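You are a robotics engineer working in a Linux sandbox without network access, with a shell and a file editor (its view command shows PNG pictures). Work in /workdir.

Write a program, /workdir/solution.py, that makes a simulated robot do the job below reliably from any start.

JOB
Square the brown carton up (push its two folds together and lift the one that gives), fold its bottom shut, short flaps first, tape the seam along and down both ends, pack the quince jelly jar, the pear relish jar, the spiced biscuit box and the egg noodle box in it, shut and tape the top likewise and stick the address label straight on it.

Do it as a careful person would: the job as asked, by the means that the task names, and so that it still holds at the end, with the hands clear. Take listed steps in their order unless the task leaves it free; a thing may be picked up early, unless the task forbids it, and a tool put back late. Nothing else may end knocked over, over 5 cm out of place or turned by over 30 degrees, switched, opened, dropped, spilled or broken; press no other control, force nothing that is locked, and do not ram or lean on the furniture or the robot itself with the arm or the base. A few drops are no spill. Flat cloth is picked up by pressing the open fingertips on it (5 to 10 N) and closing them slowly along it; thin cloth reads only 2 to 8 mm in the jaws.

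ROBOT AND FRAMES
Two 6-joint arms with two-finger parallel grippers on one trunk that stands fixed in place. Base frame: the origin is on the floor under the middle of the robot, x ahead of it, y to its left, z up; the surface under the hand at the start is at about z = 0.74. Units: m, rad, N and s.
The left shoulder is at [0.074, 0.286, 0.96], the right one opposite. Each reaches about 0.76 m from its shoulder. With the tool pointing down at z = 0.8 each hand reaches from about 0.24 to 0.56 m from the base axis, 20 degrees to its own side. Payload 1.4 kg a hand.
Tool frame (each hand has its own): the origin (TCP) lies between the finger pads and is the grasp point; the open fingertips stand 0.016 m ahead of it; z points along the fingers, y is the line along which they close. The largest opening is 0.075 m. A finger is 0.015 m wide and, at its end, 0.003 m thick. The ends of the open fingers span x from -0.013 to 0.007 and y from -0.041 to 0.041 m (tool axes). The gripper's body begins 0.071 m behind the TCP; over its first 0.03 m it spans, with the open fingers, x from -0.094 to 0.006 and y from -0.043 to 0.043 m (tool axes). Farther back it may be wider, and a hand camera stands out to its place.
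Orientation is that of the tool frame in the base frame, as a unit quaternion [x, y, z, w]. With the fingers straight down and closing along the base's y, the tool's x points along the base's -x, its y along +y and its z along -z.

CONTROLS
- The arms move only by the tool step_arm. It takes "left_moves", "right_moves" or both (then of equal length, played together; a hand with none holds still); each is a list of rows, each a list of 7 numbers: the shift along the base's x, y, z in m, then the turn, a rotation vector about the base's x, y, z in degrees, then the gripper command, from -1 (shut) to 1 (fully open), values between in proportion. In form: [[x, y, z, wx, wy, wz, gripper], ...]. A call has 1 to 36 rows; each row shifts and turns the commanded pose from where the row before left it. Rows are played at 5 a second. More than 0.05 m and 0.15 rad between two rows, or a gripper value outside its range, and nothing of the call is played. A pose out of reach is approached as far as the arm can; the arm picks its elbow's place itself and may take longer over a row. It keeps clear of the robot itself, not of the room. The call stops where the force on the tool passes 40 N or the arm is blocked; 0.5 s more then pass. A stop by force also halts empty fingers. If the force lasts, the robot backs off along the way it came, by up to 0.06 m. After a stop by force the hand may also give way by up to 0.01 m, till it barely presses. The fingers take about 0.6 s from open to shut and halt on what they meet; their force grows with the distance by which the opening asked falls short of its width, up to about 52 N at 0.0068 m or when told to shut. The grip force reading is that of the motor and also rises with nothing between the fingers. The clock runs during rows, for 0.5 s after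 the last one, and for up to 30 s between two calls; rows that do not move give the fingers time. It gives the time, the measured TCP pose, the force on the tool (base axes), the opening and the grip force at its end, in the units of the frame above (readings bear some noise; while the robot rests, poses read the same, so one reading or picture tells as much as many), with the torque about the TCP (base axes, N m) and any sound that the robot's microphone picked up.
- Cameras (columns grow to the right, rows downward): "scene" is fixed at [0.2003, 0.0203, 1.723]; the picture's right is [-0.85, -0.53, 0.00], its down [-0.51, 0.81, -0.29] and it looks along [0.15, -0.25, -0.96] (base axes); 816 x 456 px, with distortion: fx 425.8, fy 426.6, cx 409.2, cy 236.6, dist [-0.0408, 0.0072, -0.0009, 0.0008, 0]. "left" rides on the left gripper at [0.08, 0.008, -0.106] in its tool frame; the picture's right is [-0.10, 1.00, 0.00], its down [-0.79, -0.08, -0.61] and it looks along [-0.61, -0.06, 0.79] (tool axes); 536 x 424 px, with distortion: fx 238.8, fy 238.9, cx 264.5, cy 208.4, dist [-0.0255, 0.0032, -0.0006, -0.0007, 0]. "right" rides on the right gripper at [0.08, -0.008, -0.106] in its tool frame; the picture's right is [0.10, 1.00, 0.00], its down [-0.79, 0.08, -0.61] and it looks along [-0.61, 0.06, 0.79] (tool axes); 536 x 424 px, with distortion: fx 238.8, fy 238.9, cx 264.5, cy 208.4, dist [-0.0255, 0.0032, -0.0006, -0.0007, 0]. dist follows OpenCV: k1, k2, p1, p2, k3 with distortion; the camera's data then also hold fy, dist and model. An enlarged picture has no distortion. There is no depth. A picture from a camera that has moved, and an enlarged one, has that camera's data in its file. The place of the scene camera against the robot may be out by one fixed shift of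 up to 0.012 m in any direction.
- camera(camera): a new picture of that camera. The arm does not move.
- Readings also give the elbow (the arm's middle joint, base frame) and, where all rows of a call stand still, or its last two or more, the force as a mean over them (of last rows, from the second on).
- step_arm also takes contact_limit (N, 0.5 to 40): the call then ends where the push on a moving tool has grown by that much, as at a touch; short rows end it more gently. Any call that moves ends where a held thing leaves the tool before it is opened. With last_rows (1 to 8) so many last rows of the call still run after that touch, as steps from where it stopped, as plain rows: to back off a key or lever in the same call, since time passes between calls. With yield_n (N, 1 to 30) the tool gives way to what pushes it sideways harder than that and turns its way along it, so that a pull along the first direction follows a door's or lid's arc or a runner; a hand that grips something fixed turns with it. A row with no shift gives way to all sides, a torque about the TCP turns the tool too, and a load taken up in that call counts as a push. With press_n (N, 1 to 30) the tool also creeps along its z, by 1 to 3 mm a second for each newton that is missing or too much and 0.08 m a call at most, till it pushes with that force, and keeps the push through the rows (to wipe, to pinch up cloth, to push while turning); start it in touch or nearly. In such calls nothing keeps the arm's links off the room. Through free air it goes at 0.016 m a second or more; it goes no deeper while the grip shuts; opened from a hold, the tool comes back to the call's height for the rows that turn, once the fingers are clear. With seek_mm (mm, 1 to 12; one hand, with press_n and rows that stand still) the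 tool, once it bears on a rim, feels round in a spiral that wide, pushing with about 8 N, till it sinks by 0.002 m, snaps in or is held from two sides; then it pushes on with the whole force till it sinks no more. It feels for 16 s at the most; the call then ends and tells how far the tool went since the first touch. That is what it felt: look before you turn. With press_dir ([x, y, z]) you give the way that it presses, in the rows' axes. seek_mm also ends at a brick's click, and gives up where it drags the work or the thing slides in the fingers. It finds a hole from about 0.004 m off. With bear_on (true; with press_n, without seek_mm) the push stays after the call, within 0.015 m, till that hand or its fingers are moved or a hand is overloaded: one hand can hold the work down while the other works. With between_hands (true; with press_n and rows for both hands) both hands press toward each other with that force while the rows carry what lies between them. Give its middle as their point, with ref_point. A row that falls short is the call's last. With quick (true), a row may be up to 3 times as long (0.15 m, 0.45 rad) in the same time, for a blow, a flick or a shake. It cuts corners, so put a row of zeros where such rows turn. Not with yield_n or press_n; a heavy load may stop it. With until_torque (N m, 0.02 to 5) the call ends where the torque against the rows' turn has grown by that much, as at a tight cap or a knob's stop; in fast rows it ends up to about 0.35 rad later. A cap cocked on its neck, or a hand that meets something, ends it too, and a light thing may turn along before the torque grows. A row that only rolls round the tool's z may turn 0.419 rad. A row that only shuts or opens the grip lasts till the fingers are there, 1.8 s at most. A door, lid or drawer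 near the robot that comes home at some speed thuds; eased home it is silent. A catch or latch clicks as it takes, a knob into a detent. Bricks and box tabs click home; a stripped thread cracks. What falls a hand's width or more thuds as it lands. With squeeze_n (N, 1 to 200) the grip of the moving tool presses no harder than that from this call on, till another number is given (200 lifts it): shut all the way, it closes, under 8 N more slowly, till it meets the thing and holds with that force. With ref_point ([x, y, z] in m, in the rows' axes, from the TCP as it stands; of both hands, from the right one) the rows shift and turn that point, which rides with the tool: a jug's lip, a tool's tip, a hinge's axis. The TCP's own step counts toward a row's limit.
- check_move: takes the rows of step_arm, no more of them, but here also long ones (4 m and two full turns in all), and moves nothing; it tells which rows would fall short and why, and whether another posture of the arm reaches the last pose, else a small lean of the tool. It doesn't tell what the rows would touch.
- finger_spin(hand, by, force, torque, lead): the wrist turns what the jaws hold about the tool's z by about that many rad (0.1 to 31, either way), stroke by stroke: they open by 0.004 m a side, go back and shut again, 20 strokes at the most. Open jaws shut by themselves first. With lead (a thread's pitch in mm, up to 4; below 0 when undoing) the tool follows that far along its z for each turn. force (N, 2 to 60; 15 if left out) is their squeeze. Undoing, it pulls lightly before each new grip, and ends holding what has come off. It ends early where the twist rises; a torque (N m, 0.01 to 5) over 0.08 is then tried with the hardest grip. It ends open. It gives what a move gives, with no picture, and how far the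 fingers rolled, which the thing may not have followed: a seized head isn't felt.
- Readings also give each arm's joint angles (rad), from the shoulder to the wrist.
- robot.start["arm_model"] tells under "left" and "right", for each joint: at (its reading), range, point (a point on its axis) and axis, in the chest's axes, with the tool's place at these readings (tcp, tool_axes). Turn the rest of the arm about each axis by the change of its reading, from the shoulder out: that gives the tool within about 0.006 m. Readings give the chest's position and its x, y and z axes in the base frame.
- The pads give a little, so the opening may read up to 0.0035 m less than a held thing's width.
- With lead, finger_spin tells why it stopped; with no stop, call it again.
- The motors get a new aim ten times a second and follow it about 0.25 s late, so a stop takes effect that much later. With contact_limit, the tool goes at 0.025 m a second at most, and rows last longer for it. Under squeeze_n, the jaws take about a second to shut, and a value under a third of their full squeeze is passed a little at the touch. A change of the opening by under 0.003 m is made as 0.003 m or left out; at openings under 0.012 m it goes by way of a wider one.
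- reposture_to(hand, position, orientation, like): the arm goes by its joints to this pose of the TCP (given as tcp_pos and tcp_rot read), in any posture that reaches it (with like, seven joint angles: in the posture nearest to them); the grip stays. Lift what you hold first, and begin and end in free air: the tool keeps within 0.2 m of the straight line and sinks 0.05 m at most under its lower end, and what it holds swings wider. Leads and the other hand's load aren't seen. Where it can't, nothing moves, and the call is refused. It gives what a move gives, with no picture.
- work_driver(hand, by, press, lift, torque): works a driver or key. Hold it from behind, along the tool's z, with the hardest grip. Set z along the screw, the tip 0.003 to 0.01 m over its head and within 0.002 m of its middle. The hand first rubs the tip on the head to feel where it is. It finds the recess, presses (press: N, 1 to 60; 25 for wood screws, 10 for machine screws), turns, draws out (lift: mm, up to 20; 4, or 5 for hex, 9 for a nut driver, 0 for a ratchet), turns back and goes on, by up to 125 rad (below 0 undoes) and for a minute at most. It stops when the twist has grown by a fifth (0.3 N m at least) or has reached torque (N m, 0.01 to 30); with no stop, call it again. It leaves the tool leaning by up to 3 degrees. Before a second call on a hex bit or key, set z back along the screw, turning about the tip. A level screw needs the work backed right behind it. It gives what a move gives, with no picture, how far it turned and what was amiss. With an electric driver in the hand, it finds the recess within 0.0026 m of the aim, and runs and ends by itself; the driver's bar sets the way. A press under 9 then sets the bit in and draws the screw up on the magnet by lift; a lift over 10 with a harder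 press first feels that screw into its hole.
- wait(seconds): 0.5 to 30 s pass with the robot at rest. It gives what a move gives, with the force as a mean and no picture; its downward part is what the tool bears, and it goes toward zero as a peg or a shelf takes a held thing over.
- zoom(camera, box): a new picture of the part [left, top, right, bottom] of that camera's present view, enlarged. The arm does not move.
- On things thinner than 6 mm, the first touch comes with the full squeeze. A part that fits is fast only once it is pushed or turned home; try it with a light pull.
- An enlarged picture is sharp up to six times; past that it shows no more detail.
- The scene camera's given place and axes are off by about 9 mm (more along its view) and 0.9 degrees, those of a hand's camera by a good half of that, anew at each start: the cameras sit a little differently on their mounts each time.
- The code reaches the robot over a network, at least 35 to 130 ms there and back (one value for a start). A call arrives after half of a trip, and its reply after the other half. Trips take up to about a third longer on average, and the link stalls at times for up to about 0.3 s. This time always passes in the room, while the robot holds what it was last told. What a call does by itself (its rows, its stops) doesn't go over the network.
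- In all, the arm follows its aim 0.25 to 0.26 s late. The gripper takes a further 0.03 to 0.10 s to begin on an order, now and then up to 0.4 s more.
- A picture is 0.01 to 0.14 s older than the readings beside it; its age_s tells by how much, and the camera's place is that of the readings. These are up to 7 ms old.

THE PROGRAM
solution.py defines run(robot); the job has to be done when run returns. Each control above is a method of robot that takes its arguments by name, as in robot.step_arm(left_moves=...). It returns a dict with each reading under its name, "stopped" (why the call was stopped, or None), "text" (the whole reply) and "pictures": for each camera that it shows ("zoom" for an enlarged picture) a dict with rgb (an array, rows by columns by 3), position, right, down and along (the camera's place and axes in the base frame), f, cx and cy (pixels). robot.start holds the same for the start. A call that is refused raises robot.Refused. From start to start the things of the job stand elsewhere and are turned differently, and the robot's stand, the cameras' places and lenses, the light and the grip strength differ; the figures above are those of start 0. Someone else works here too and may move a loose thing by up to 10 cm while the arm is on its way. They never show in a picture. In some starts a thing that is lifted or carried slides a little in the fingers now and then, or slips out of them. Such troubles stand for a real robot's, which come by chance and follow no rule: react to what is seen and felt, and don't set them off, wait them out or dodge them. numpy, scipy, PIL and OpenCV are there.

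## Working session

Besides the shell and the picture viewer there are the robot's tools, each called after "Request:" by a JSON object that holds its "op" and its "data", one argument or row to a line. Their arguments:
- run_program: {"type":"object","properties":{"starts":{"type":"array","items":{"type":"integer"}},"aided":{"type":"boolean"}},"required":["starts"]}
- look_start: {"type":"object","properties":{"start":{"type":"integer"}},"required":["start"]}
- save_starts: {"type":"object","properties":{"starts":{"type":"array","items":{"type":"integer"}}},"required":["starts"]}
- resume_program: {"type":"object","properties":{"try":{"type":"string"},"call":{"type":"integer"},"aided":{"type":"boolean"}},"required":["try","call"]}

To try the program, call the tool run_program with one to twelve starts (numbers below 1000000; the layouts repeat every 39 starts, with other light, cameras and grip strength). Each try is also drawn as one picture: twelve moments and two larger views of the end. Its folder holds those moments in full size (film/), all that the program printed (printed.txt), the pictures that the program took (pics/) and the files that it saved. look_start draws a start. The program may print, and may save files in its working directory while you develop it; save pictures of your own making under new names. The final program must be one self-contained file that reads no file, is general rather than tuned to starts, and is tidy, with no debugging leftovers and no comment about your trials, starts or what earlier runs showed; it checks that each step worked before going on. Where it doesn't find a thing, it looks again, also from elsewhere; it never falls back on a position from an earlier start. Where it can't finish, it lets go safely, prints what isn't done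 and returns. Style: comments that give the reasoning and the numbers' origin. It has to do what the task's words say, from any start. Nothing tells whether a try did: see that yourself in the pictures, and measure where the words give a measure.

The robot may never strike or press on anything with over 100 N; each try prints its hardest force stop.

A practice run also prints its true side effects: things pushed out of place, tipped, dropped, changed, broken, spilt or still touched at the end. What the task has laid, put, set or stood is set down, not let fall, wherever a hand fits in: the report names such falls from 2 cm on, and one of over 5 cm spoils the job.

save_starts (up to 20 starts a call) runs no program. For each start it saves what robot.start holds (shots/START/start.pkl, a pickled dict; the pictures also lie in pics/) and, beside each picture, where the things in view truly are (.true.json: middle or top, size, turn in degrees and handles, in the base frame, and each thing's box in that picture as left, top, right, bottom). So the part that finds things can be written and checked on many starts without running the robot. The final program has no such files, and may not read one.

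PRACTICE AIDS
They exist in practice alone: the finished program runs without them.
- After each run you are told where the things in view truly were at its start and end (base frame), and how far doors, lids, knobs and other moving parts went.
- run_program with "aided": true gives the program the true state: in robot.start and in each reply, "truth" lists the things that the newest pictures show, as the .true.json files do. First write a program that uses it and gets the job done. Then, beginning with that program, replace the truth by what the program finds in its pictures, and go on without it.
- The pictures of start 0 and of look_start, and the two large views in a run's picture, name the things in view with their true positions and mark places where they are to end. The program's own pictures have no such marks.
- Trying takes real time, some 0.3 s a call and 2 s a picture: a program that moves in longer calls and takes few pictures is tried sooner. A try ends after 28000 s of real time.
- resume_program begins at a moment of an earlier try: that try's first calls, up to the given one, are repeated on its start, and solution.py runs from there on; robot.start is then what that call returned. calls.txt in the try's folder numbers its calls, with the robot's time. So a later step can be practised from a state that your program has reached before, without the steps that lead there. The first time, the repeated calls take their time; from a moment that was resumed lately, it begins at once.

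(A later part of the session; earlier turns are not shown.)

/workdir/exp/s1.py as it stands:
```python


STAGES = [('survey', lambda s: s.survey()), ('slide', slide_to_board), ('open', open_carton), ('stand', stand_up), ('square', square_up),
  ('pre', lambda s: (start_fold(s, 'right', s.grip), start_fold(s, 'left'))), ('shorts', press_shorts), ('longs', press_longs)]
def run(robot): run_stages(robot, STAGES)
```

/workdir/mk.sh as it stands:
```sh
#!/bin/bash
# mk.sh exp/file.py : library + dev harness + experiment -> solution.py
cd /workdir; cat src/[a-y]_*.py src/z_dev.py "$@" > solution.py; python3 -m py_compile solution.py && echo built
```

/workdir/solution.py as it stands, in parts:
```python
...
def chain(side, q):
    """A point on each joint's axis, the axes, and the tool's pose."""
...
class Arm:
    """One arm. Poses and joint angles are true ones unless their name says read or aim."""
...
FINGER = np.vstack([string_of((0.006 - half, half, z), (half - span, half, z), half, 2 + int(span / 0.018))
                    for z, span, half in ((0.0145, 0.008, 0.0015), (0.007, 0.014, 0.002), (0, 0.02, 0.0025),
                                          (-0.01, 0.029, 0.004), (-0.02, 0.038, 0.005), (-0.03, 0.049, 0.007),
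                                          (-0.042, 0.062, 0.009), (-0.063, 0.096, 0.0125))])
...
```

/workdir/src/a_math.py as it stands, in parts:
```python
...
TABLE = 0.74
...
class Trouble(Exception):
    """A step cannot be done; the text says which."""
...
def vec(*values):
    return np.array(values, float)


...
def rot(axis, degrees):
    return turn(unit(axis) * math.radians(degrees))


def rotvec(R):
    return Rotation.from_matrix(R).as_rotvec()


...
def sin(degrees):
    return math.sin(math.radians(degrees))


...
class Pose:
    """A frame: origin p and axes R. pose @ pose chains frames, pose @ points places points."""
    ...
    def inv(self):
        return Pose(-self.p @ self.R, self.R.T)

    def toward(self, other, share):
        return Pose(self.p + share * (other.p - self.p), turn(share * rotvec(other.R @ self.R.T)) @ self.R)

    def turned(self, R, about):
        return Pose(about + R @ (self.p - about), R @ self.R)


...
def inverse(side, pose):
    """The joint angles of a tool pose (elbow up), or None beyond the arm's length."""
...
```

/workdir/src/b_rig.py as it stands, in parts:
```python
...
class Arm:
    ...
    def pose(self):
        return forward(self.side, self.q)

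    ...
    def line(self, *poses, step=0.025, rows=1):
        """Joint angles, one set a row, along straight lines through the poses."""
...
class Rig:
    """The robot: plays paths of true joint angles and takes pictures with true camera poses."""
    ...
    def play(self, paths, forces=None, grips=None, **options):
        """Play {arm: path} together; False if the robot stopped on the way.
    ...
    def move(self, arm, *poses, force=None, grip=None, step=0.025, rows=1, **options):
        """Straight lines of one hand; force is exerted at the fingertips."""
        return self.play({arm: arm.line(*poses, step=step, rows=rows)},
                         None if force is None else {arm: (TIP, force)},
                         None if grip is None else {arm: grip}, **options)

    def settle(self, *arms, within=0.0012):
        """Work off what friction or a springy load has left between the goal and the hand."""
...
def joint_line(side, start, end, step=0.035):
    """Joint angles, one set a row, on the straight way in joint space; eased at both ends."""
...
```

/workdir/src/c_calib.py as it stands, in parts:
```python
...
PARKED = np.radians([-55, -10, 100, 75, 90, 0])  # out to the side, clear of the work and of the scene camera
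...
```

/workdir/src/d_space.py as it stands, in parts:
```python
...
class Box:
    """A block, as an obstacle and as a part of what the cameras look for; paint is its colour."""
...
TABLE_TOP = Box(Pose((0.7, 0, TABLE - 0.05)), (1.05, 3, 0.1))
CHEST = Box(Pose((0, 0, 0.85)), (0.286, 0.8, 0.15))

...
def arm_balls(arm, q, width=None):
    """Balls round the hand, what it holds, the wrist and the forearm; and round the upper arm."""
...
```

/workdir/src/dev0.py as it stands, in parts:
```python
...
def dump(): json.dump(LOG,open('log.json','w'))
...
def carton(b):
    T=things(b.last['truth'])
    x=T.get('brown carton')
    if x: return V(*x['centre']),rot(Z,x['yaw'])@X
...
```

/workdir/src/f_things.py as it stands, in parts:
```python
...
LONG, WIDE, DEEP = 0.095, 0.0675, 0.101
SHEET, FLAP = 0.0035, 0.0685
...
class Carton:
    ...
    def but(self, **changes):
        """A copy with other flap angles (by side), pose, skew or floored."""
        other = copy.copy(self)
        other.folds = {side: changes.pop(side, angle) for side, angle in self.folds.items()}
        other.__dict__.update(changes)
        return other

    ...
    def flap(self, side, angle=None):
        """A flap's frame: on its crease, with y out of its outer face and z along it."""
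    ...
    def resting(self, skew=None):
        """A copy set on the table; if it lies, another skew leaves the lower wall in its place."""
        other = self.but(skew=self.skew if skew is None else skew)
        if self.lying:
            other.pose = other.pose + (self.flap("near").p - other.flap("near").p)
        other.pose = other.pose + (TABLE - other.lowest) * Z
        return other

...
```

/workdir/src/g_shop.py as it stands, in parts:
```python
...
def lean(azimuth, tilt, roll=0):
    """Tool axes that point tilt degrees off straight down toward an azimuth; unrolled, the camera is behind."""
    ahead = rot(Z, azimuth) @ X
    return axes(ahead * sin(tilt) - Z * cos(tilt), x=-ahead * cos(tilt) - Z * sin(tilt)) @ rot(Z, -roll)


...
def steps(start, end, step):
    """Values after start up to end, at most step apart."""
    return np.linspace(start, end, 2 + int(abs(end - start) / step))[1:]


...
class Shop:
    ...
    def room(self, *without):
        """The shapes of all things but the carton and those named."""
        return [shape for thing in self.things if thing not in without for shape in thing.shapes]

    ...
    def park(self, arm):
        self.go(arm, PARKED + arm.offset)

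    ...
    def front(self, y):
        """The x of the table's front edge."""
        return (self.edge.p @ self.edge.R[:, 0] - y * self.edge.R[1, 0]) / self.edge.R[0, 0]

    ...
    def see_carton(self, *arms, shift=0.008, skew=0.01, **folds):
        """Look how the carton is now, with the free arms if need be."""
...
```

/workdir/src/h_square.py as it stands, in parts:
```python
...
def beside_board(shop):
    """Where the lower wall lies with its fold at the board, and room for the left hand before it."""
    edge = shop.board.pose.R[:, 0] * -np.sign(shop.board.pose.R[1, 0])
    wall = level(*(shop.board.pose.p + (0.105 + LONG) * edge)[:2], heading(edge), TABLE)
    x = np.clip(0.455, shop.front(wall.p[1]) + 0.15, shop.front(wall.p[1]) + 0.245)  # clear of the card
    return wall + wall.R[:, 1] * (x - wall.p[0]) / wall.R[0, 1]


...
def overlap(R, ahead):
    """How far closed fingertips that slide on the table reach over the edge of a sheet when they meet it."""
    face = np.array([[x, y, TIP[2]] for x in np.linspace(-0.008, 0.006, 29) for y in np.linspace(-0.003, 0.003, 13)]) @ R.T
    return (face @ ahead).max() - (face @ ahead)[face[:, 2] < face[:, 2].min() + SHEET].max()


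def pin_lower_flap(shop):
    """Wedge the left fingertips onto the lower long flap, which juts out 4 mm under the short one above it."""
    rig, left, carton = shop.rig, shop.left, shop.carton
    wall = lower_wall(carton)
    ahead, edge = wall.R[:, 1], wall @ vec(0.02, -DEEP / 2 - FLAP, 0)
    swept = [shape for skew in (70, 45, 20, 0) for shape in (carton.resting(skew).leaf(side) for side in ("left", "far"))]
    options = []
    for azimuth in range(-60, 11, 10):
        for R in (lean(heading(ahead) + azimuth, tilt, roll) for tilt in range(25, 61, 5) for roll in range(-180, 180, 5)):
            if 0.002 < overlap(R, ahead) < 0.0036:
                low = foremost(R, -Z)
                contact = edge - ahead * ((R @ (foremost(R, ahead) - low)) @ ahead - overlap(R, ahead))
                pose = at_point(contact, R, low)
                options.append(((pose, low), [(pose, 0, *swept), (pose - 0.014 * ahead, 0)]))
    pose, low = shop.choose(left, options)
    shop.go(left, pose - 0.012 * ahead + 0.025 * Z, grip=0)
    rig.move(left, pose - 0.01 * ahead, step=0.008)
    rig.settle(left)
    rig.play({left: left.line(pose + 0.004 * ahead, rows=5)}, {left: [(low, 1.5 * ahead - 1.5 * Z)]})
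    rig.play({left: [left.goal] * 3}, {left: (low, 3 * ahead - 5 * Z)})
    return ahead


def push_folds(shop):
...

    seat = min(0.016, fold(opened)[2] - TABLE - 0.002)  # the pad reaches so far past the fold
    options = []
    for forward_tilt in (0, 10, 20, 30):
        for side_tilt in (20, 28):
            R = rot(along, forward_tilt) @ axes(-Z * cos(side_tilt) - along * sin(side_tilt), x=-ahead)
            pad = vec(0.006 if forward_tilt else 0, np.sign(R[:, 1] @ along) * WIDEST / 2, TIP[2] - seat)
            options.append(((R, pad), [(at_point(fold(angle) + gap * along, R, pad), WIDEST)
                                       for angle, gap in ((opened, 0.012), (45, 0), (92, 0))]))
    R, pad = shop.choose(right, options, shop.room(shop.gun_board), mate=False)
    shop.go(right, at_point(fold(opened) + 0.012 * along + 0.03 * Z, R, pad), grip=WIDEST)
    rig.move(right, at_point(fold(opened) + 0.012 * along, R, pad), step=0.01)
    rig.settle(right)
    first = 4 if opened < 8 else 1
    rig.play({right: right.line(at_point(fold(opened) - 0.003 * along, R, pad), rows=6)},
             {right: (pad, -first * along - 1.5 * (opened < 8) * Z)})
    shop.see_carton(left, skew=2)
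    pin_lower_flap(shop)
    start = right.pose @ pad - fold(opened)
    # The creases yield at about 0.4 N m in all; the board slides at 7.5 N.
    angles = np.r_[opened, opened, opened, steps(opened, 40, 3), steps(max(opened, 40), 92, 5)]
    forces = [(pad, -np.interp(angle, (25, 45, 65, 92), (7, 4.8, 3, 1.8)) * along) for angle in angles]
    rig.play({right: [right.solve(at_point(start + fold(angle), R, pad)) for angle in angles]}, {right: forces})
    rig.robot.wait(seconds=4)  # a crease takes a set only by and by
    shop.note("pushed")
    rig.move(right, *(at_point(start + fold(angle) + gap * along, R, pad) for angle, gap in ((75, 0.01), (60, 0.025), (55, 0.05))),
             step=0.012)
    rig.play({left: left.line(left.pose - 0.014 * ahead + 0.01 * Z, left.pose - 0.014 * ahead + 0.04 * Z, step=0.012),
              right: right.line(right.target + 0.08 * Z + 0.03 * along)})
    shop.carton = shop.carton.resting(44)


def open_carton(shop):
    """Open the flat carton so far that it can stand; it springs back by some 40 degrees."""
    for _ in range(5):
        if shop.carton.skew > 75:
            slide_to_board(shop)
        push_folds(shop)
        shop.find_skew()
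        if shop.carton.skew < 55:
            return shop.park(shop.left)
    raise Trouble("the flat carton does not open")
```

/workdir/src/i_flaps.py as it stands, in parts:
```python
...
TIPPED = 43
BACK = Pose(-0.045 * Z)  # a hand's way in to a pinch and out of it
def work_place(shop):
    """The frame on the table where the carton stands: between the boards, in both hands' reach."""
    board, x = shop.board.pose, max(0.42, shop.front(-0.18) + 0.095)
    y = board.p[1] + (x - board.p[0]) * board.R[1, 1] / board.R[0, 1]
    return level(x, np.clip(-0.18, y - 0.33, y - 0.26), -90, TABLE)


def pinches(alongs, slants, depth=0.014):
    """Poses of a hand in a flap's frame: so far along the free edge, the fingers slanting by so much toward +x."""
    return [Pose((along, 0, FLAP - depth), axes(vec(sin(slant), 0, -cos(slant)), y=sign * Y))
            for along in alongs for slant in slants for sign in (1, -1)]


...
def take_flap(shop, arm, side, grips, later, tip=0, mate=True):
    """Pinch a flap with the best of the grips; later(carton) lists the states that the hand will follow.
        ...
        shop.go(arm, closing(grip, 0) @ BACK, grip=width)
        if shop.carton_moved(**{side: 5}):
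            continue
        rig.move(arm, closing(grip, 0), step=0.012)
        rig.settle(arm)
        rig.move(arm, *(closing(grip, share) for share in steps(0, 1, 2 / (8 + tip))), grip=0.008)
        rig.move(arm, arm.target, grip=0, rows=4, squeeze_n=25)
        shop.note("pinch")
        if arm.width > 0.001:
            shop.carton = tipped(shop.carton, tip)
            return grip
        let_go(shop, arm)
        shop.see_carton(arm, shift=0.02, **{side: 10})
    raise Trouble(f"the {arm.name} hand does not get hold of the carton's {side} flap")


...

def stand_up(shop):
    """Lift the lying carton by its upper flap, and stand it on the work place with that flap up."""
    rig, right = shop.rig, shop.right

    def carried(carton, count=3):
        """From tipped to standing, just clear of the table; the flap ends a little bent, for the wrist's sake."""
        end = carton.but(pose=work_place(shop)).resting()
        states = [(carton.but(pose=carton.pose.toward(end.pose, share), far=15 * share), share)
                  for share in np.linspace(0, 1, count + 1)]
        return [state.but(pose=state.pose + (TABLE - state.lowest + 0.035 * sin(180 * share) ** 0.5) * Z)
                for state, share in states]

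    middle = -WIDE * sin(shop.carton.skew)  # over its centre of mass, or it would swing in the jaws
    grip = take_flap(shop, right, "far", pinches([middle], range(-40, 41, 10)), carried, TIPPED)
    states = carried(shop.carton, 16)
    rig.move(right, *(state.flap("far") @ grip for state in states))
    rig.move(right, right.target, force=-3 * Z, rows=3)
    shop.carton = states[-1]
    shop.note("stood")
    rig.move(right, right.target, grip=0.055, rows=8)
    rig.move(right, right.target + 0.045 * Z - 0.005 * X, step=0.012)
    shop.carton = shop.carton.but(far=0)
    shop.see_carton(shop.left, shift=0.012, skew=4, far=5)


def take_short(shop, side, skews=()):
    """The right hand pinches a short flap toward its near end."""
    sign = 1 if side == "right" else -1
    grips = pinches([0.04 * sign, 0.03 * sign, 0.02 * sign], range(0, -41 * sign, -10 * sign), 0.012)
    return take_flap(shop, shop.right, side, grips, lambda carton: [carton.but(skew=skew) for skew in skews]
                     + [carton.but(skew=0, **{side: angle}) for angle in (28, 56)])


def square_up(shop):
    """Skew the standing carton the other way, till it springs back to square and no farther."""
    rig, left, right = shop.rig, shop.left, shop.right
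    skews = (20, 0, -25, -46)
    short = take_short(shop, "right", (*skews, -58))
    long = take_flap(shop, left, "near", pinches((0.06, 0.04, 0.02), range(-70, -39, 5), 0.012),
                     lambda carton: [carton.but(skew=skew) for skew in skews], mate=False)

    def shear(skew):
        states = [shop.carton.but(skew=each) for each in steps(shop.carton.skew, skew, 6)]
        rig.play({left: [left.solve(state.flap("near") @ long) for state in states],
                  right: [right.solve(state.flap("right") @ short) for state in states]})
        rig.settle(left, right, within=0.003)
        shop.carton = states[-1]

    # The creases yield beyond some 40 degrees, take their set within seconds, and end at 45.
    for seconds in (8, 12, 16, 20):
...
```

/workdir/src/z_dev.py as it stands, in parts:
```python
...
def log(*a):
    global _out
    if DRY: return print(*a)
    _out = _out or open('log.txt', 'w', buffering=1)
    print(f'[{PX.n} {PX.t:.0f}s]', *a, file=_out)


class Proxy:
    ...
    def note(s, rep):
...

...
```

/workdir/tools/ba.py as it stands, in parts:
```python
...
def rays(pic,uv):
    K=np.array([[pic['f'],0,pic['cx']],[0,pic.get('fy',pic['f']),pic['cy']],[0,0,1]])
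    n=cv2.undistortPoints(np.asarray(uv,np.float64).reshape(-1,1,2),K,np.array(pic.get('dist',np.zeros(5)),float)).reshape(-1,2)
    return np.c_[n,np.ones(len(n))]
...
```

```bash
cd /workdir; cat > tools/lg.sh <<'E'
#!/bin/bash
# lg.sh run start [from-pattern] : compact log
f=/workdir/runs/$1_start$2/log.txt
awk -v p="${3:-.}" '$0 ~ p {on=1} on' $f | grep -v '^  File\|^    [a-z~^]\|^  *[~^]\|^Trace\|^$' | sed -E 's/ [a-z]*t[f]=-?[0-3]( |$)/ /g; s/ [a-z]*t[f]=-?[0-3]( |$)/ /g; s/ [bflr]bf=-?[01]( |$)/ /g; s/ [bflr]bf=-?[01]( |$)/ /g; s/ [br]w=[0-9]+//g; s/folds=\[0, 0, 0, 0\] //; s/  +/ /g; s/\[ /[/g' | cut -c1-${W:-200}
E
chmod +x tools/lg.sh; tools/lg.sh 042 0 'ck slide'; echo; tools/lg.sh 042 11 'ck slide'; echo; tools/lg.sh 042 16 'ck slide'
```

```text
[56 104s] == ck slide
[56 104s] choose r 1.40 #4/8 az=47 tilt=28 x=[-0.9 -0. -0.3] 0.0s <push_folds:1490>
[64 115s] SEE q=0.74 n=2 d=[-0. 0.] p=[0.394 -0.244 0.746] yaw=-89.5 skew=87.6 | C=[0.455, -0.174, 0.742] yaw=-89 tilt=0 <push_folds:1497>
[64 115s] choose l 1.03 #387/602 az=-9 tilt=40 x=[-0.2 0.9 -0.3] 0.3s <pin_lower_flap:1463>
[74 143s] NOTE pushed l: F=[3.8 -0.6 -5.6] err=[-2. 0. 0.] w=0.0000 r: F=[-0.8 5.8 -1.2] err=[14. -13. 11.] w=0.0750 C=[0.458, -0.174, 0.762] yaw=-88 tilt=12 lw=76
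[82 148s] SEE q=0.68 n=3 d=[-0. -0.] p=[0.398 -0.237 0.781] yaw=-90.6 skew=56.3 | C=[0.461, -0.18, 0.742] yaw=-91 tilt=0 lw=33 <find_skew:1393>
[82 148s] choose r 1.40 #6/8 az=35 tilt=36 x=[-0.9 0. -0.5] 0.0s <push_folds:1490>
[90 156s] SEE q=0.69 n=3 d=[1. 5.] p=[0.399 -0.232 0.782] yaw=-90.1 skew=55.6 | C=[0.461, -0.175, 0.742] yaw=-90 tilt=0 lw=34 <push_folds:1497>
[90 156s] choose l 1.04 #368/602 az=-10 tilt=30 x=[0.4 0.9 0.1] 0.3s <pin_lower_flap:1463>
[100 178s] NOTE pushed l: F=[2.1 0.9 -4.4] err=[4. -6. 0.] w=0.0000 r: F=[-0.1 1.8 -0. ] err=[-1. -2. -2.] w=0.0750 C=[0.47, -0.175, 0.746] yaw=-89 tilt=2 lw=93
[108 183s] SEE q=0.66 n=3 d=[0. 0.] p=[0.411 -0.224 0.793] yaw=-88.3 skew=42.4 | C=[0.471, -0.174, 0.742] yaw=-88 tilt=0 lw=47 <find_skew:1393>
[110 196s] == ck open
[110 196s] choose r 1.16 #10/18 az=-12 tilt=48 x=[0.1 1. -0.1] 0.0s <take_flap:1564>
[113 203s] SEE q=0.63 n=2 d=[-0. -0.] p=[0.411 -0.224 0.793] yaw=-88.1 skew=42.4 folds=[0, 0, 0, -2] | C=[0.471, -0.174, 0.742] yaw=-88 tilt=0 lw=47 <carton_moved:1382>
[120 218s] NOTE pinch l: F=[-0.1 0. -0.1] err=[-0. -0. 1.] w=0.0000 r: F=[-0.2 -0.3 0.5] err=[-1. 0. -3.] w=0.0028 C=[0.51, -0.171, 0.817] yaw=-88 tilt=41 bbf=-4 lw=46
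[123 223s] NOTE stood l: F=[-0.1 0. 0.3] err=[-1. -1. -0.] w=0.0000 r: F=[-1. 0.5 -6.2] err=[20. -3. 19.] w=0.0028 C=[0.421, -0.187, 0.855] yaw=-91 tilt=78 bbf=9 lw=45 rbf=-4
[127 226s] SEE q=0.46 n=2 d=[87. -1.] p=[0.507 -0.236 0.91 ] yaw=-93.1 skew=45.1 folds=[0, 0, 0, -1] | C=[0.47, -0.183, 0.859] yaw=-94 tilt=90 lw=44 <stand_up:1616>
[127 226s] == ck stand
[127 226s] choose r 0.83 #25/30 az=-48 tilt=20 x=[-0.6 0.7 -0.3] 0.1s s8:touch9 0.010, s8:touch8 0.019, s8:touch10 0.019 <take_flap:1564>
[130 233s] SEE q=0.52 n=2 d=[-2. -0.] p=[0.505 -0.236 0.91 ] yaw=-94.4 skew=45.1 folds=[0, 0, 0, -1] | C=[0.47, -0.183, 0.859] yaw=-94 tilt=90 lw=44 <carton_moved:1382>
[134 238s] NOTE pinch l: F=[-0.1 -0. 0.8] err=[-1. -1. -1.] w=0.0000 r: F=[-0.6 0.4 1.1] err=[0. -2. -2.] w=0.0028 C=[0.47, -0.185, 0.859] yaw=-95 tilt=90 lw=45
[134 238s] choose l -0.36 #15/42 az=-94 tilt=70 x=[0. 0.3 -0.9] 0.0s s0:touch8 -0.004, s3:touch8 0.007, s2:touch8 0.007 <take_flap:1564>
[138 245s] SEE q=0.49 n=3 d=[-7. -3.] p=[0.498 -0.239 0.91 ] yaw=-94.6 skew=45.1 folds=[0, 0, 1, -1] | C=[0.465, -0.185, 0.859] yaw=-92 tilt=90 lbf=2 lw=43 <carton_moved:1382>
[145 253s] NOTE pinch l: F=[-1.2 0.3 -0. ] err=[9. -0. 8.] w=0.0164 r: F=[-1.4 5.8 5.2] err=[-1. -38. -2.] w=0.0096 C=[0.474, -0.216, 0.859] yaw=-89 tilt=90 fbf=-3 lbf=4 lw=14 rbf=2
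[146 257s] STOP stopped in row 13 (left hand): the held thing left the tool; the commanded pose is now the measured one <shear:1637 square_up:1645>
[148 258s] NOTE over l: F=[-0.1 -0. -0.1] err=[2. 1. 0.] w=0.0032 r: F=[0.6 -1. -1. ] err=[-2. 4. 1.] w=0.0032 C=[0.453, -0.296, 0.859] yaw=-90 tilt=90 bbf=-3 lbf=13 lw=114 rbf=6
[157 274s] SEE q=0.37 n=3 d=[16. -19.] p=[0.514 -0.258 0.91 ] yaw=-100.5 skew=-3.8 folds=[0, 0, 1, -1] | C=[0.457, -0.25, 0.859] yaw=-100 tilt=90 fbf=-4 lbf=22 lw=95 rbf=6 <square_up:1651>
[165 288s] NOTE over l: F=[-1.1 1.9 0. ] err=[3. -2. 0.] w=0.0070 r: F=[0.2 -0.2 -2.8] err=[3. 2. 7.] w=0.0076 C=[0.493, -0.207, 0.865] yaw=-110 tilt=93 bbf=-2 fbf=-17 lbf=28 lw=71 rbf=-3
[174 296s] SEE q=0.38 n=3 d=[13. -7.] p=[0.527 -0.264 0.91 ] yaw=-105.1 skew=-2.7 folds=[0, 0, 1, -1] | C=[0.471, -0.249, 0.859] yaw=-105 tilt=90 fbf=-9 lbf=24 lw=93 <square_up:1651>
[174 296s] Traceback (most recent call last):
sol.Trouble: the left hand cannot reach [0.46 -0.21 0.97]
[175 296s] NOTE failed l: F=[2.3 -4.2 -1.1] err=[-10. 7. 0.] w=0.0504 r: F=[-0.4 -0. -0.6] err=[4. 1. 3.] w=0.0030 C=[0.471, -0.249, 0.859] yaw=-105 tilt=90 fbf=-9 lbf=24 lw=93

[56 103s] == ck slide
[56 103s] choose r 1.40 #4/8 az=61 tilt=28 x=[-0.9 -0.2 -0.3] 0.0s <push_folds:1490>
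[61 109s] SEE q=0.70 n=2 d=[0. 0.] p=[0.391 -0.267 0.746] yaw=-76.4 skew=88.0 | C=[0.417, -0.204, 0.742] yaw=-79 tilt=0 lw=2 <push_folds:1497>
[61 109s] choose l 0.57 #244/602 az=-16 tilt=45 x=[-0.4 0.7 -0.6] 0.2s s0:touch5 0.007, s0:touch7 0.007, s1:chest 0.007 <pin_lower_flap:1463>
[62 118s] SHORT ] left hand out of reach, approached as far as the arm can: row 32 (row 32: the arm would meet the robot's body; short by 0.022 m and 0.035 rad) right_tcp_pos: [0.4354, -0.3947, 0.77 <
[62 118s] Traceback (most recent call last):
sol.Trouble: the left arm was stopped on its way
[63 118s] NOTE failed l: F=[-0.2 0.2 0. ] err=[0. 0. 0.] w=0.0061 r: F=[-1.4 4.8 -0.3] err=[1. -5. -2.] w=0.0751 C=[0.418, -0.203, 0.742] yaw=-79 tilt=0 lw=2

[46 93s] == ck slide
[46 93s] choose r 1.14 #6/8 az=39 tilt=36 x=[-0.9 -0. -0.5] 0.0s <push_folds:1490>
[54 105s] SEE q=0.70 n=2 d=[-2. 0.] p=[0.438 -0.289 0.744] yaw=-87.2 skew=90.3 | C=[0.493, -0.232, 0.742] yaw=-89 tilt=0 lw=2 <push_folds:1497>
[54 105s] choose l 1.05 #252/602 az=-27 tilt=50 x=[-0.2 0.8 -0.6] 0.2s <pin_lower_flap:1463>
[63 132s] NOTE pushed l: F=[3.5 -0.4 -4.9] err=[-1. 2. -2.] w=0.0000 r: F=[-1.4 5.1 -1.3] err=[19. -16. 15.] w=0.0751 C=[0.494, -0.232, 0.762] yaw=-90 tilt=12 lw=74
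[71 136s] SEE q=0.58 n=3 d=[-0. -0.] p=[0.44 -0.278 0.777] yaw=-89.4 skew=60.4 | C=[0.496, -0.234, 0.742] yaw=-91 tilt=0 lw=32 <find_skew:1393>
[71 136s] choose r 1.40 #6/8 az=37 tilt=36 x=[-0.9 -0. -0.5] 0.0s <push_folds:1490>
[80 146s] SEE q=0.55 n=3 d=[1. 2.] p=[0.441 -0.275 0.777] yaw=-89.1 skew=60.2 | C=[0.497, -0.232, 0.742] yaw=-91 tilt=0 lw=33 <push_folds:1497>
[80 146s] choose l 1.08 #330/602 az=-19 tilt=50 x=[-0.2 0.8 -0.5] 0.2s <pin_lower_flap:1463>
[90 168s] NOTE pushed l: F=[3.1 -0.1 -4.9] err=[-1. 1. -1.] w=0.0000 r: F=[0.2 2.3 -1.7] err=[3. -2. 6.] w=0.0751 C=[0.499, -0.233, 0.754] yaw=-90 tilt=7 lw=87
[98 172s] SEE q=0.53 n=3 d=[0. -1.] p=[0.445 -0.269 0.787] yaw=-88.3 skew=49.9 | C=[0.5, -0.232, 0.742] yaw=-90 tilt=0 lw=42 <find_skew:1393>
[100 188s] == ck open
[100 188s] choose r 1.22 #12/18 az=-25 tilt=50 x=[0.2 0.9 -0.2] 0.0s <take_flap:1564>
[103 196s] SEE q=0.58 n=2 d=[0. 0.] p=[0.445 -0.269 0.787] yaw=-88.1 skew=49.9 folds=[0, 0, 0, -1] | C=[0.5, -0.232, 0.742] yaw=-90 tilt=0 lw=42 <carton_moved:1382>
[110 209s] NOTE pinch l: F=[0.1 -0.2 1.4] err=[-3. -1. -1.] w=0.0000 r: F=[0.4 -0.1 0. ] err=[-2. 1. -3.] w=0.0029 C=[0.537, -0.23, 0.816] yaw=-89 tilt=40 bbf=-3 lw=42
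[113 214s] NOTE stood l: F=[0.1 -0.1 1.3] err=[-3. -1. -1.] w=0.0000 r: F=[-1.1 0.2 -5.4] err=[17. -4. 18.] w=0.0029 C=[0.417, -0.245, 0.855] yaw=-92 tilt=77 bbf=8 ftf=6 lw=38 rbf=-4
[117 218s] choose l 1.40 #34/60 az=-58 tilt=60 x=[-0.3 0.4 -0.9] 0.0s <face:1285>
[121 224s] choose l 1.40 #34/60 az=-103 tilt=60 x=[0.1 0.5 -0.9] 0.0s <face:1285>
[125 233s] choose l 1.40 #10/60 az=-53 tilt=60 x=[-0.3 0.4 -0.9] 0.0s <face:1285>
[129 240s] SEE q=0.25 n=11 d=[-24. -16.] p=[0.42 -0.28 0.91] yaw=-90.0 skew=49.9 | C=[0.396, -0.244, 0.848] yaw=-92 tilt=65 lw=39 <stand_up:1616>
[129 240s] Traceback (most recent call last):
sol.Trouble: the carton is not to be seen
[130 240s] NOTE failed l: F=[-0.3 0.2 0.4] err=[-0. -1. -3.] w=0.0000 r: F=[0.6 -0.5 -1.3] err=[-0. 3. 2.] w=0.0551 C=[0.396, -0.244, 0.848] yaw=-92 tilt=65 lw=39
```

View /workdir/runs/042_start11/film.png

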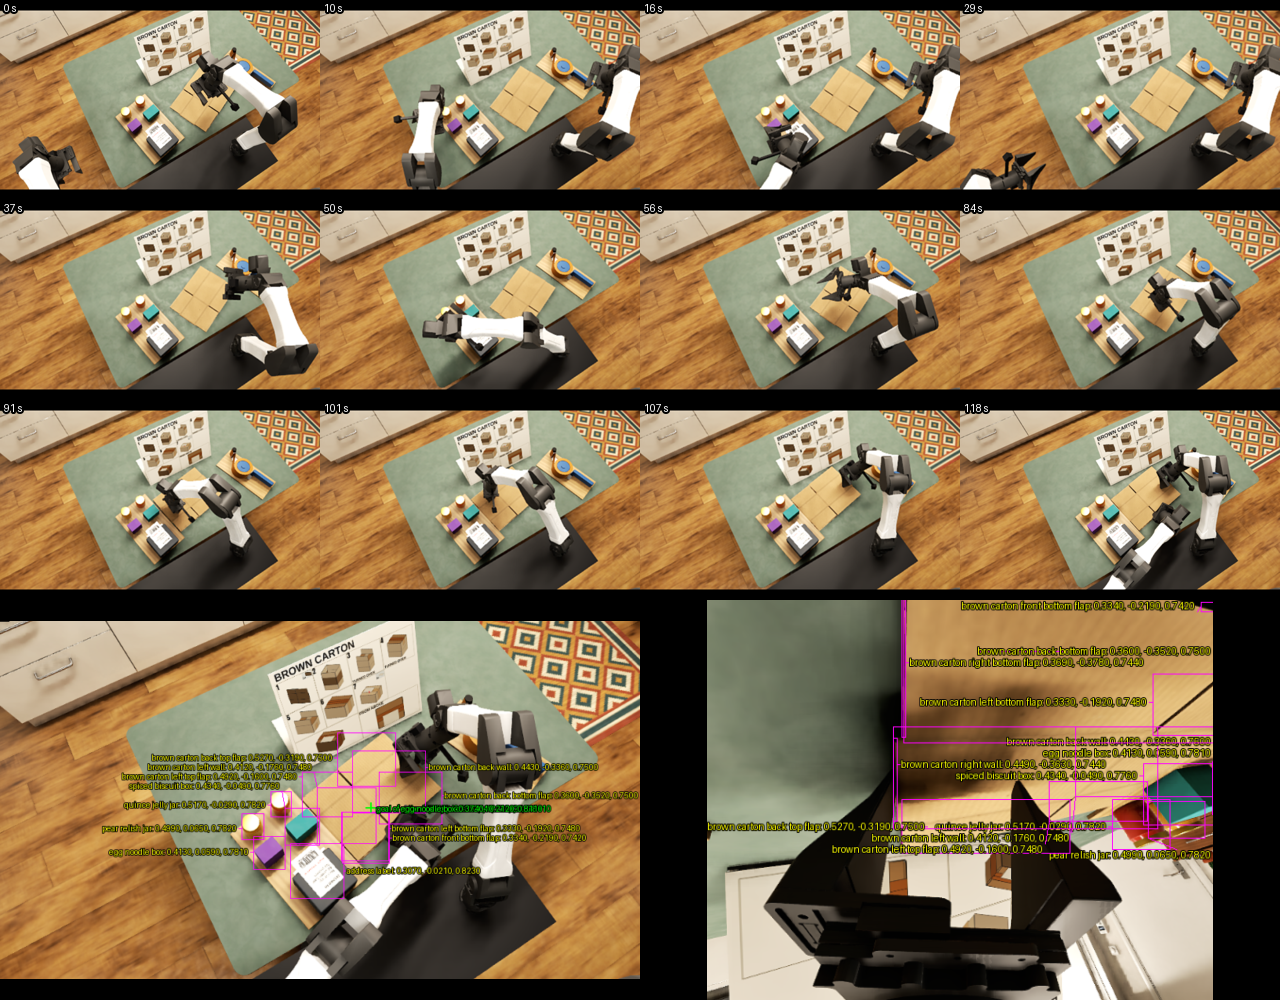

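```bash
cd /workdir; cat > exp/p1.py <<'E'


def run(robot):
    import re
    rig = Rig(robot); L, R = rig.arms
    rig.play({a: joint_line(a.side, a.goal, PARKED) for a in (R,)})
    rng = np.random.default_rng(1); out = []
    while len(out) < 160:
        Rm = lean(rng.uniform(-80, 20), rng.uniform(15, 95), rng.uniform(-110, 110)); p = vec(0.42, rng.uniform(-0.15, 0.15), rng.uniform(0.76, 0.92))
        P = Pose(p, Rm); qs = [inverse(-1, P - k * 0.005 * X) for k in range(0, 35)]
        if min(L.room(q) for q in qs) < 0.05: continue
        gaps = [CHEST.gaps(arm_balls(L, q, 0.075)[0]).min() for q in qs]
        if gaps[0] < 0.06 or min(gaps) > 0.0: continue
        rows = [[*(P.p - L.aim.p), *np.degrees(rotvec(P.R @ L.aim.R.T)), 1]] + [[-0.005, 0, 0, 0, 0, 0, 1]] * 34
        t = robot.check_move(left_moves=[[float(v) for v in r] for r in rows])['text']
        if len(out) < 2: print(t[:500])
        out.append((qs, t))
    pickle.dump(out, open('probe.pkl', 'wb'))
E
./mk.sh exp/p1.py
```

```text
built
```

Request:
{"op": "run_program", "data": {
  "starts": [6]
}}

```text
start 6: the program ran to its end; ended at 16 s after 161 calls; force stops 0; side effects: none; picture: runs/043_start6/film.png
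truly, at the start (base frame, m): quince jelly jar middle [0.663, 0.072, 0.782], turned 99.0 degrees; brown carton inside top [0.451, -0.146, 0.811], turned -93.0 degrees; pear relish jar middle [0.649, 0.167, 0.782], turned 99.0 degrees; spiced biscuit box middle [0.58, 0.055, 0.776], turned 99.0 degrees; egg noodle box middle [0.563, 0.163, 0.781], turned 99.0 degrees; address label middle [0.454, 0.088, 0.823], turned 99.0 degrees; label feeder middle [0.428, 0.084, 0.785], turned 99.0 degrees; brown carton left bottom flap middle [0.416, -0.117, 0.748], turned to 0.0 degrees (shut 90.0, open 0.0); brown carton front bottom flap middle [0.411, -0.144, 0.742], turned to 0.0 degrees (shut 90.0, open 0.0); parts board middle [0.528, 0.099, 0.744], turned 99.0 degrees; brown carton back bottom flap middle [0.404, -0.279, 0.75], turned to 0.0 degrees (shut 90.0, open 0.0); brown carton left wall middle [0.497, -0.121, 0.748], turned to 2.0 degrees (shut 90.0, open 0.0); brown carton right bottom flap middle [0.407, -0.307, 0.744], turned to -0.0 degrees (shut 90.0, open 0.0); brown carton back wall middle [0.489, -0.283, 0.75], turned to 178.0 degrees (shut 90.0, open 0.0); brown carton right wall middle [0.488, -0.311, 0.744], turned to 2.0 degrees (shut 90.0, open 0.0); brown carton left top flap middle [0.578, -0.125, 0.748], turned to 0.0 degrees (shut 90.0, open 0.0)
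truly, at the end (base frame, m): quince jelly jar middle [0.663, 0.072, 0.782], turned 99.0 degrees; brown carton inside top [0.451, -0.146, 0.811], turned -93.0 degrees; pear relish jar middle [0.649, 0.167, 0.782], turned 99.0 degrees; spiced biscuit box middle [0.58, 0.055, 0.776], turned 99.0 degrees; egg noodle box middle [0.563, 0.163, 0.781], turned 99.0 degrees; address label middle [0.454, 0.088, 0.823], turned 99.0 degrees; label feeder middle [0.428, 0.084, 0.785], turned 99.0 degrees; parts board middle [0.528, 0.099, 0.744], turned 99.0 degrees; brown carton left bottom flap middle [0.416, -0.117, 0.748], turned to 0.0 degrees (shut 90.0, open 0.0); brown carton right bottom flap middle [0.407, -0.307, 0.744], turned to -0.0 degrees (shut 90.0, open 0.0); brown carton back bottom flap middle [0.404, -0.279, 0.75], turned to 0.0 degrees (shut 90.0, open 0.0); brown carton front bottom flap middle [0.411, -0.144, 0.742], turned to 0.0 degrees (shut 90.0, open 0.0); brown carton left wall middle [0.497, -0.121, 0.748], turned to 2.0 degrees (shut 90.0, open 0.0); blue tape gun middle [0.526, -0.477, 0.777], turned -3.0 degrees; parts board middle [0.528, -0.477, 0.744], turned -93.0 degrees
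truly, parts that move: brown carton left bottom flap turns from 90 (shut) to 0 (open) degrees: 0 at the start, 0 to 0 on the way, 0 at the end; brown carton front bottom flap turns from 90 (shut) to 0 (open) degrees: 0 at the start, 0 to 0 on the way, 0 at the end; brown carton back bottom flap turns from 90 (shut) to 0 (open) degrees: 0 at the start, 0 to 0 on the way, 0 at the end; brown carton left wall turns from 90 (shut) to 0 (open) degrees: 2 at the start, 2 to 2 on the way, 2 at the end; brown carton right bottom flap turns from 90 (shut) to 0 (open) degrees: -0 at the start, -0 to -0 on the way, -0 at the end; brown carton back wall turns from 90 (shut) to 0 (open) degrees: 178 at the start, 178 to 178 on the way, 178 at the end; brown carton right wall turns from 90 (shut) to 0 (open) degrees: 2 at the start, 2 to 2 on the way, 2 at the end; brown carton left top flap turns from 90 (shut) to 0 (open) degrees: 0 at the start, 0 to 0 on the way, 0 at the end
left hand would fall short: row 24, 25, 26, 27, 28, 29, 30, 31, 32, 33, 34, 35 (row 24: the arm would meet the robot's body; short by 0.007 m and 0.0 rad; no clear posture reaches the last pose from here; it does with the tool turned by [0.0, 0.524, -0.052] rad about the base axes)
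every row is in reach
```

```bash
cd /workdir; cat > tools/t13.py <<'E'
exec(open('/workdir/solution.py').read())
import re
D=pickle.load(open('/workdir/runs/043_start6/probe.pkl','rb')); L=Arm('left'); rows=[]
for qs,t in D:
    m=re.search(r"\(row (\d+): ([^;]*);",t); k=int(m.group(1))-1 if m else None
    if m and 'body' not in m.group(2): continue
    if k==0: continue
    rows.append((qs,k))
print(len(rows),sum(k is not None for _,k in rows))
res=[]
for qs,k in rows:
    q=qs[k-1] if k else qs[-1]; b=arm_balls(L,q,0.075)[0]; g=CHEST.gaps(b); n=len(b)
    parts=[g[:2*len(FINGER)].min(),g[2*len(FINGER):n-14].min(),g[n-14:n-9].min(),g[n-9:n-6].min(),g[n-6:].min()]
    pts=chain(-1,q)[0]
    res.append((k is not None,min(parts),int(np.argmin(parts)),np.round(parts,3),pts[3].round(3),pts[4].round(3)))
for i,nm in enumerate(('finger','palm','camera','wrist','forearm')):
    a=[r[1] for r in res if r[0] and r[2]==i]; f=[r[1] for r in res if not r[0] and r[2]==i]
    print(nm,'stopped',len(a),np.percentile(a,[0,25,50,75,100]).round(3) if a else '','free',len(f),np.min(f).round(3) if f else '')
for r in sorted([r for r in res if r[0]],key=lambda r:-r[1])[:12]: print(r[3],r[4],r[5])
E
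python3 tools/t13.py
```

```text
160 88
finger stopped 3 [0.005 0.01  0.015 0.017 0.019] free 7 -0.019
palm stopped 2 [-0.007 -0.004 -0.001  0.002  0.005] free 5 -0.024
camera stopped 42 [-0.007  0.011  0.014  0.016  0.024] free 53 -0.056
wrist stopped 23 [-0.046 -0.021 -0.002  0.005  0.022] free 4 -0.037
forearm stopped 18 [-0.049 -0.031 -0.011 -0.001  0.015] free 3 -0.007
[0.081 0.083 0.024 0.057 0.054] [0.232 0.08  0.979] [0.253 0.054 0.913]
[0.084 0.083 0.022 0.057 0.085] [ 0.245 -0.13   1.014] [ 0.247 -0.134  0.94 ]
[0.023 0.025 0.109 0.022 0.031] [0.198 0.072 0.984] [0.215 0.044 0.918]
[0.112 0.108 0.02  0.083 0.042] [0.234 0.108 0.939] [0.274 0.064 0.894]
[0.019 0.026 0.101 0.044 0.097] [ 0.207 -0.068  1.057] [ 0.214 -0.086  0.985]
[0.128 0.121 0.019 0.1   0.103] [0.278 0.03  0.997] [0.296 0.006 0.93 ]
[0.125 0.118 0.018 0.09  0.098] [0.269 0.088 1.002] [0.289 0.068 0.934]
[0.111 0.108 0.018 0.088 0.112] [ 0.278 -0.002  1.015] [ 0.284 -0.01   0.942]
[0.11  0.08  0.018 0.047 0.08 ] [0.217 0.024 1.033] [ 0.234 -0.007  0.967]
[0.021 0.021 0.101 0.017 0.051] [ 0.194 -0.07   1.012] [ 0.205 -0.098  0.944]
[0.131 0.117 0.017 0.087 0.076] [0.254 0.071 0.985] [0.282 0.038 0.924]
[0.098 0.095 0.017 0.065 0.083] [0.222 0.176 1.032] [0.258 0.148 0.973]
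```

```bash
cd /workdir; cat >> tools/t13.py <<'E'
print()
def feats(q):
    pts,sp,T=chain(-1,q)
    P={f't{x},{z}':T@vec(x,0,z) for x in (-0.044,0,0.04,0.08) for z in (0.016,-0.03,-0.06,-0.09,-0.12,-0.15)}
    P.update({f'w{s}':pts[4]+s*(pts[3]-pts[4]) for s in (0,0.5,1)}); P.update({f'f{s}':pts[3]+s*(pts[2]-pts[3]) for s in (0.2,0.4)})
    return P
names=list(feats(rows[0][0][0]))
free=np.array([list(feats(qs[k-2] if k and k>1 else qs[-1] if not k else qs[0]).values()) for qs,k in rows if k!=1])
stop=np.array([list(feats(qs[min(k+1,34)]).values()) for qs,k in rows if k])
best=[]
for xm in np.arange(0.09,0.17,0.01):
  for zt in np.arange(0.86,0.97,0.01):
   for zb in (0.6,0.74,0.78,0.82,0.86):
    if zb>=zt: continue
    B=Box(Pose((0,0,(zt+zb)/2)),(2*xm,0.8,zt-zb)); d=lambda A: B.gaps(np.c_[A.reshape(-1,3),np.zeros(A.size//3)]).reshape(A.shape[:2])
    r=np.percentile(d(free),1,axis=0); hit=d(stop)<r; chosen=[]; left=np.ones(len(stop),bool)
    for _ in range(4):
        j=hit[left].sum(0).argmax(); chosen.append((names[j],round(r[j],3),int(hit[left,j].sum()))); left&=~hit[:,j]
    best.append((left.sum(),round(xm,2),round(zt,2),zb,chosen))
for b in sorted(best,key=lambda b:b[0])[:5]: print(len(stop),b)
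E
python3 tools/t13.py | tail -5 | sed 's/np.float64//g; s/np.int64//g'
```

```text
88 ((22), (0.16), (0.86), 0.82, [('t0.08,-0.12', (0.019), 43), ('t-0.044,-0.06', (0.063), 14), ('t0.04,-0.15', (0.011), 5), ('w1', (0.054), 4)])
88 ((25), (0.17), (0.86), 0.78, [('t0.08,-0.12', (0.007), 43), ('t-0.044,-0.06', (0.054), 16), ('w1', (0.045), 3), ('t-0.044,-0.15', (0.026), 1)])
88 ((25), (0.17), (0.86), 0.82, [('t0.08,-0.12', (0.011), 38), ('t-0.044,-0.06', (0.054), 17), ('t0.04,-0.15', (0.002), 5), ('w1', (0.045), 3)])
88 ((26), (0.17), (0.87), 0.78, [('t0.08,-0.12', (0.005), 41), ('t-0.044,-0.06', (0.051), 13), ('t-0.044,-0.15', (0.019), 5), ('w1', (0.043), 3)])
88 ((32), (0.17), (0.87), 0.82, [('t0.08,-0.12', (0.006), 34), ('t-0.044,-0.06', (0.051), 13), ('t0.04,-0.15', (0.001), 6), ('w1', (0.043), 3)])
```

```bash
cd /workdir; python3 - <<'E'
p='src/d_space.py'; s=open(p).read()
s=s.replace("CHEST = Box(Pose((0, 0, 0.85)), (0.286, 0.8, 0.15))","CHEST = Box(Pose((0, 0, 0.85)), (0.33, 0.8, 0.14))  # with the margin that check_move shows round it")
open(p,'w').write(s)

p='src/h_square.py'; s=open(p).read()
s=s.replace("""    x = np.clip(0.455, shop.front(wall.p[1]) + 0.15, shop.front(wall.p[1]) + 0.245)  # clear of the card
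    return wall + wall.R[:, 1] * (x - wall.p[0]) / wall.R[0, 1]""",
"""    wall = wall + wall.R[:, 1] * (max(0.465, shop.front(wall.p[1]) + 0.15) - wall.p[0]) / wall.R[0, 1]
    if shop.card.pose:
        corners = shop.card.pose.inv() @ (wall @ [(x, DEEP / 2 + FLAP, 0) for x in (-LONG, LONG + 2 * WIDE)])
        wall = wall - wall.R[:, 1] * np.clip(corners[:, 0].max() + 0.012, 0, 0.05)
    return wall""")
s=s.replace('''    """Wedge the left fingertips onto the lower long flap, which juts out 4 mm under the short one above it."""''',
'''    """Press the left fingertips on the lower long flap. While the carton is flat, only the 4 mm
    are free by which it juts out under the short flap, and the fingertips are wedged onto these."""''')
s=s.replace("""    ahead, edge = wall.R[:, 1], wall @ vec(0.02, -DEEP / 2 - FLAP, 0)
""","""    flat, ahead = carton.skew > 70, wall.R[:, 1]
    edge = wall @ (vec(0.02, -DEEP / 2 - FLAP, 0) if flat else vec(0.035, 0.012 - DEEP / 2 - FLAP, SHEET))
""")
s=s.replace("""            if 0.002 < overlap(R, ahead) < 0.0036:""","""            if 0.002 < overlap(R, ahead) < 0.0036 or not flat:""")
s=s.replace("""    rig.move(left, pose - 0.01 * ahead, step=0.008)
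    rig.settle(left)
    rig.play({left: left.line(pose + 0.004 * ahead, rows=5)}, {left: [(low, 1.5 * ahead - 1.5 * Z)]})
    rig.play({left: [left.goal] * 3}, {left: (low, 3 * ahead - 5 * Z)})
""","""    if flat:
        rig.move(left, pose - 0.01 * ahead, step=0.008)
        rig.settle(left)
        rig.play({left: left.line(pose + 0.004 * ahead, rows=5)}, {left: [(low, 1.5 * ahead - 1.5 * Z)]})
    else:
        rig.move(left, pose + 0.006 * Z, pose, step=0.008)
    rig.play({left: [left.goal] * 3}, {left: (low, 3 * ahead - 5 * Z if flat else -8 * Z)})
""")
s=s.replace("for roll in range(-180, 180, 5)):\n            if 0.002","for roll in range(-180, 180, 5 if flat else 30)):\n            if 0.002")
s=s.replace("(45, 0), (92, 0))]))","(45, 0), (96, 0))]))").replace("steps(max(opened, 40), 92, 5)]","steps(max(opened, 40), 96, 5)]")
s=s.replace("if shop.carton.skew < 55:","if shop.carton.skew < 48:").replace("""    raise Trouble("the flat carton does not open")""","""    if shop.carton.skew > 56:
        raise Trouble("the flat carton does not open")
    shop.park(shop.left)""").replace("""            return shop.park(shop.left)
""","""            break
""").replace("""    for _ in range(5):
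        if shop.carton.skew > 75""","""    for _ in range(4):
        if shop.carton.skew > 75""").replace("seconds=4)","seconds=6)")
open(p,'w').write(s)

p='src/i_flaps.py'; s=open(p).read()
a=s.index('def stand_up'); b=s.index('def take_short')
s=s[:a]+'''def leaning(carton, angle):
    """A standing carton leaning toward the robot by an angle, about the near edge that it rests on."""
    edge = carton.flap("near").p
    return carton.but(pose=carton.pose.turned(rot(carton.pose.R[:, 0], angle), vec(*edge[:2], TABLE)))


def stand_up(shop):
    """Lift the lying carton by its upper flap, and stand it on the work place with that flap up."""
    rig, right = shop.rig, shop.right

    def carried(carton, count=3):
        """The wrist cannot point straight down so far out. So it lands the carton leaning, and bends the flap to right it."""
        end = carton.but(pose=work_place(shop)).resting()
        states = [(carton.but(pose=carton.pose.toward(leaning(end, 16).pose, share)), share) for share in steps(0, 1, 1 / count)]
        return ([state.but(pose=state.pose + (TABLE - state.lowest + 0.025 * sin(180 * share) ** 0.5) * Z) for state, share in states]
                + [leaning(end, angle).but(far=12 - 0.75 * angle) for angle in steps(16, 0, 40 / count)])

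    middle = -WIDE * sin(shop.carton.skew)  # over its centre of mass, or it would swing in the jaws
    grip = take_flap(shop, right, "far", pinches([middle], range(-40, 41, 10)), carried, TIPPED)
    states = carried(shop.carton, 16)
    rig.move(right, *(state.flap("far") @ grip for state in states))
    rig.move(right, right.target, force=-1.5 * Z, rows=2)
    shop.carton = states[-1].but(far=0)
    shop.note("stood")
    rig.move(right, right.target + 0.01 * shop.carton.pose.R[:, 1], grip=0.055, rows=8)
    rig.move(right, right.target @ BACK, step=0.012)
    shop.see_carton(shop.left, shift=0.012, skew=4, far=5)


'''+s[b:]
s=s.replace("if arm.width > 0.001:","if 0.001 < arm.width < 0.006:")
s=s.replace("""    short = take_short(shop, "right", (*skews, -58))
""","""    short = take_short(shop, "right", (*skews, -58))
    shop.carton = shop.carton.but(pose=work_place(shop)).resting()
    rig.move(right, shop.carton.flap("right") @ short, step=0.012)
    shop.see_carton(skew=3)
""")
s=s.replace("""lambda carton: [carton.but(skew=skew) for skew in skews]
                     + [carton.but(skew=0, **{side: angle}) for angle in (28, 56)])""",
"""lambda carton: [placed_at.but(skew=skew) for skew in skews]
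                     + [placed_at.but(skew=0, **{side: angle}) for angle in (28, 56)])""")
s=s.replace("""    return take_flap(shop, shop.right, side, grips,""","""    placed_at = shop.carton.but(pose=work_place(shop)).resting()
    return take_flap(shop, shop.right, side, grips,""")
open(p,'w').write(s)
E
export OMP_NUM_THREADS=1; ./mk.sh exp/s1.py; time python3 tools/dry.py 0 2 11 16 18 23 31 34 | cut -c1-200
```

```text
built
FAIL [11] left hand has no room to work open_carton:1526 push_folds:1506 pin_lower_flap:1468 :1910 choose:1261
ok 7 of 8 time 199
<pin_lower_flap:1468 push_folds:1506> median 0.99 worst 0.58(23) 0.87(18) 0.97(31) 0.99(16) 1.02(34)
<take_flap:1574 take_short:1638> median 0.09 worst -0.34(31) 0.09(0) 0.09(2) 0.09(16) 0.09(18)
<take_flap:1574 square_up:1650> median 1.04 worst 0.37(16) 0.7(23) 1.0(2) 1.04(0) 1.12(18)
<press_shorts:1725 run_stages:1941> median 0.65 worst 0.65(0) 0.65(2) 0.65(16) 0.65(18) 0.65(23)
real	0m26.983s
user	0m50.402s
sys	0m0.074s
```

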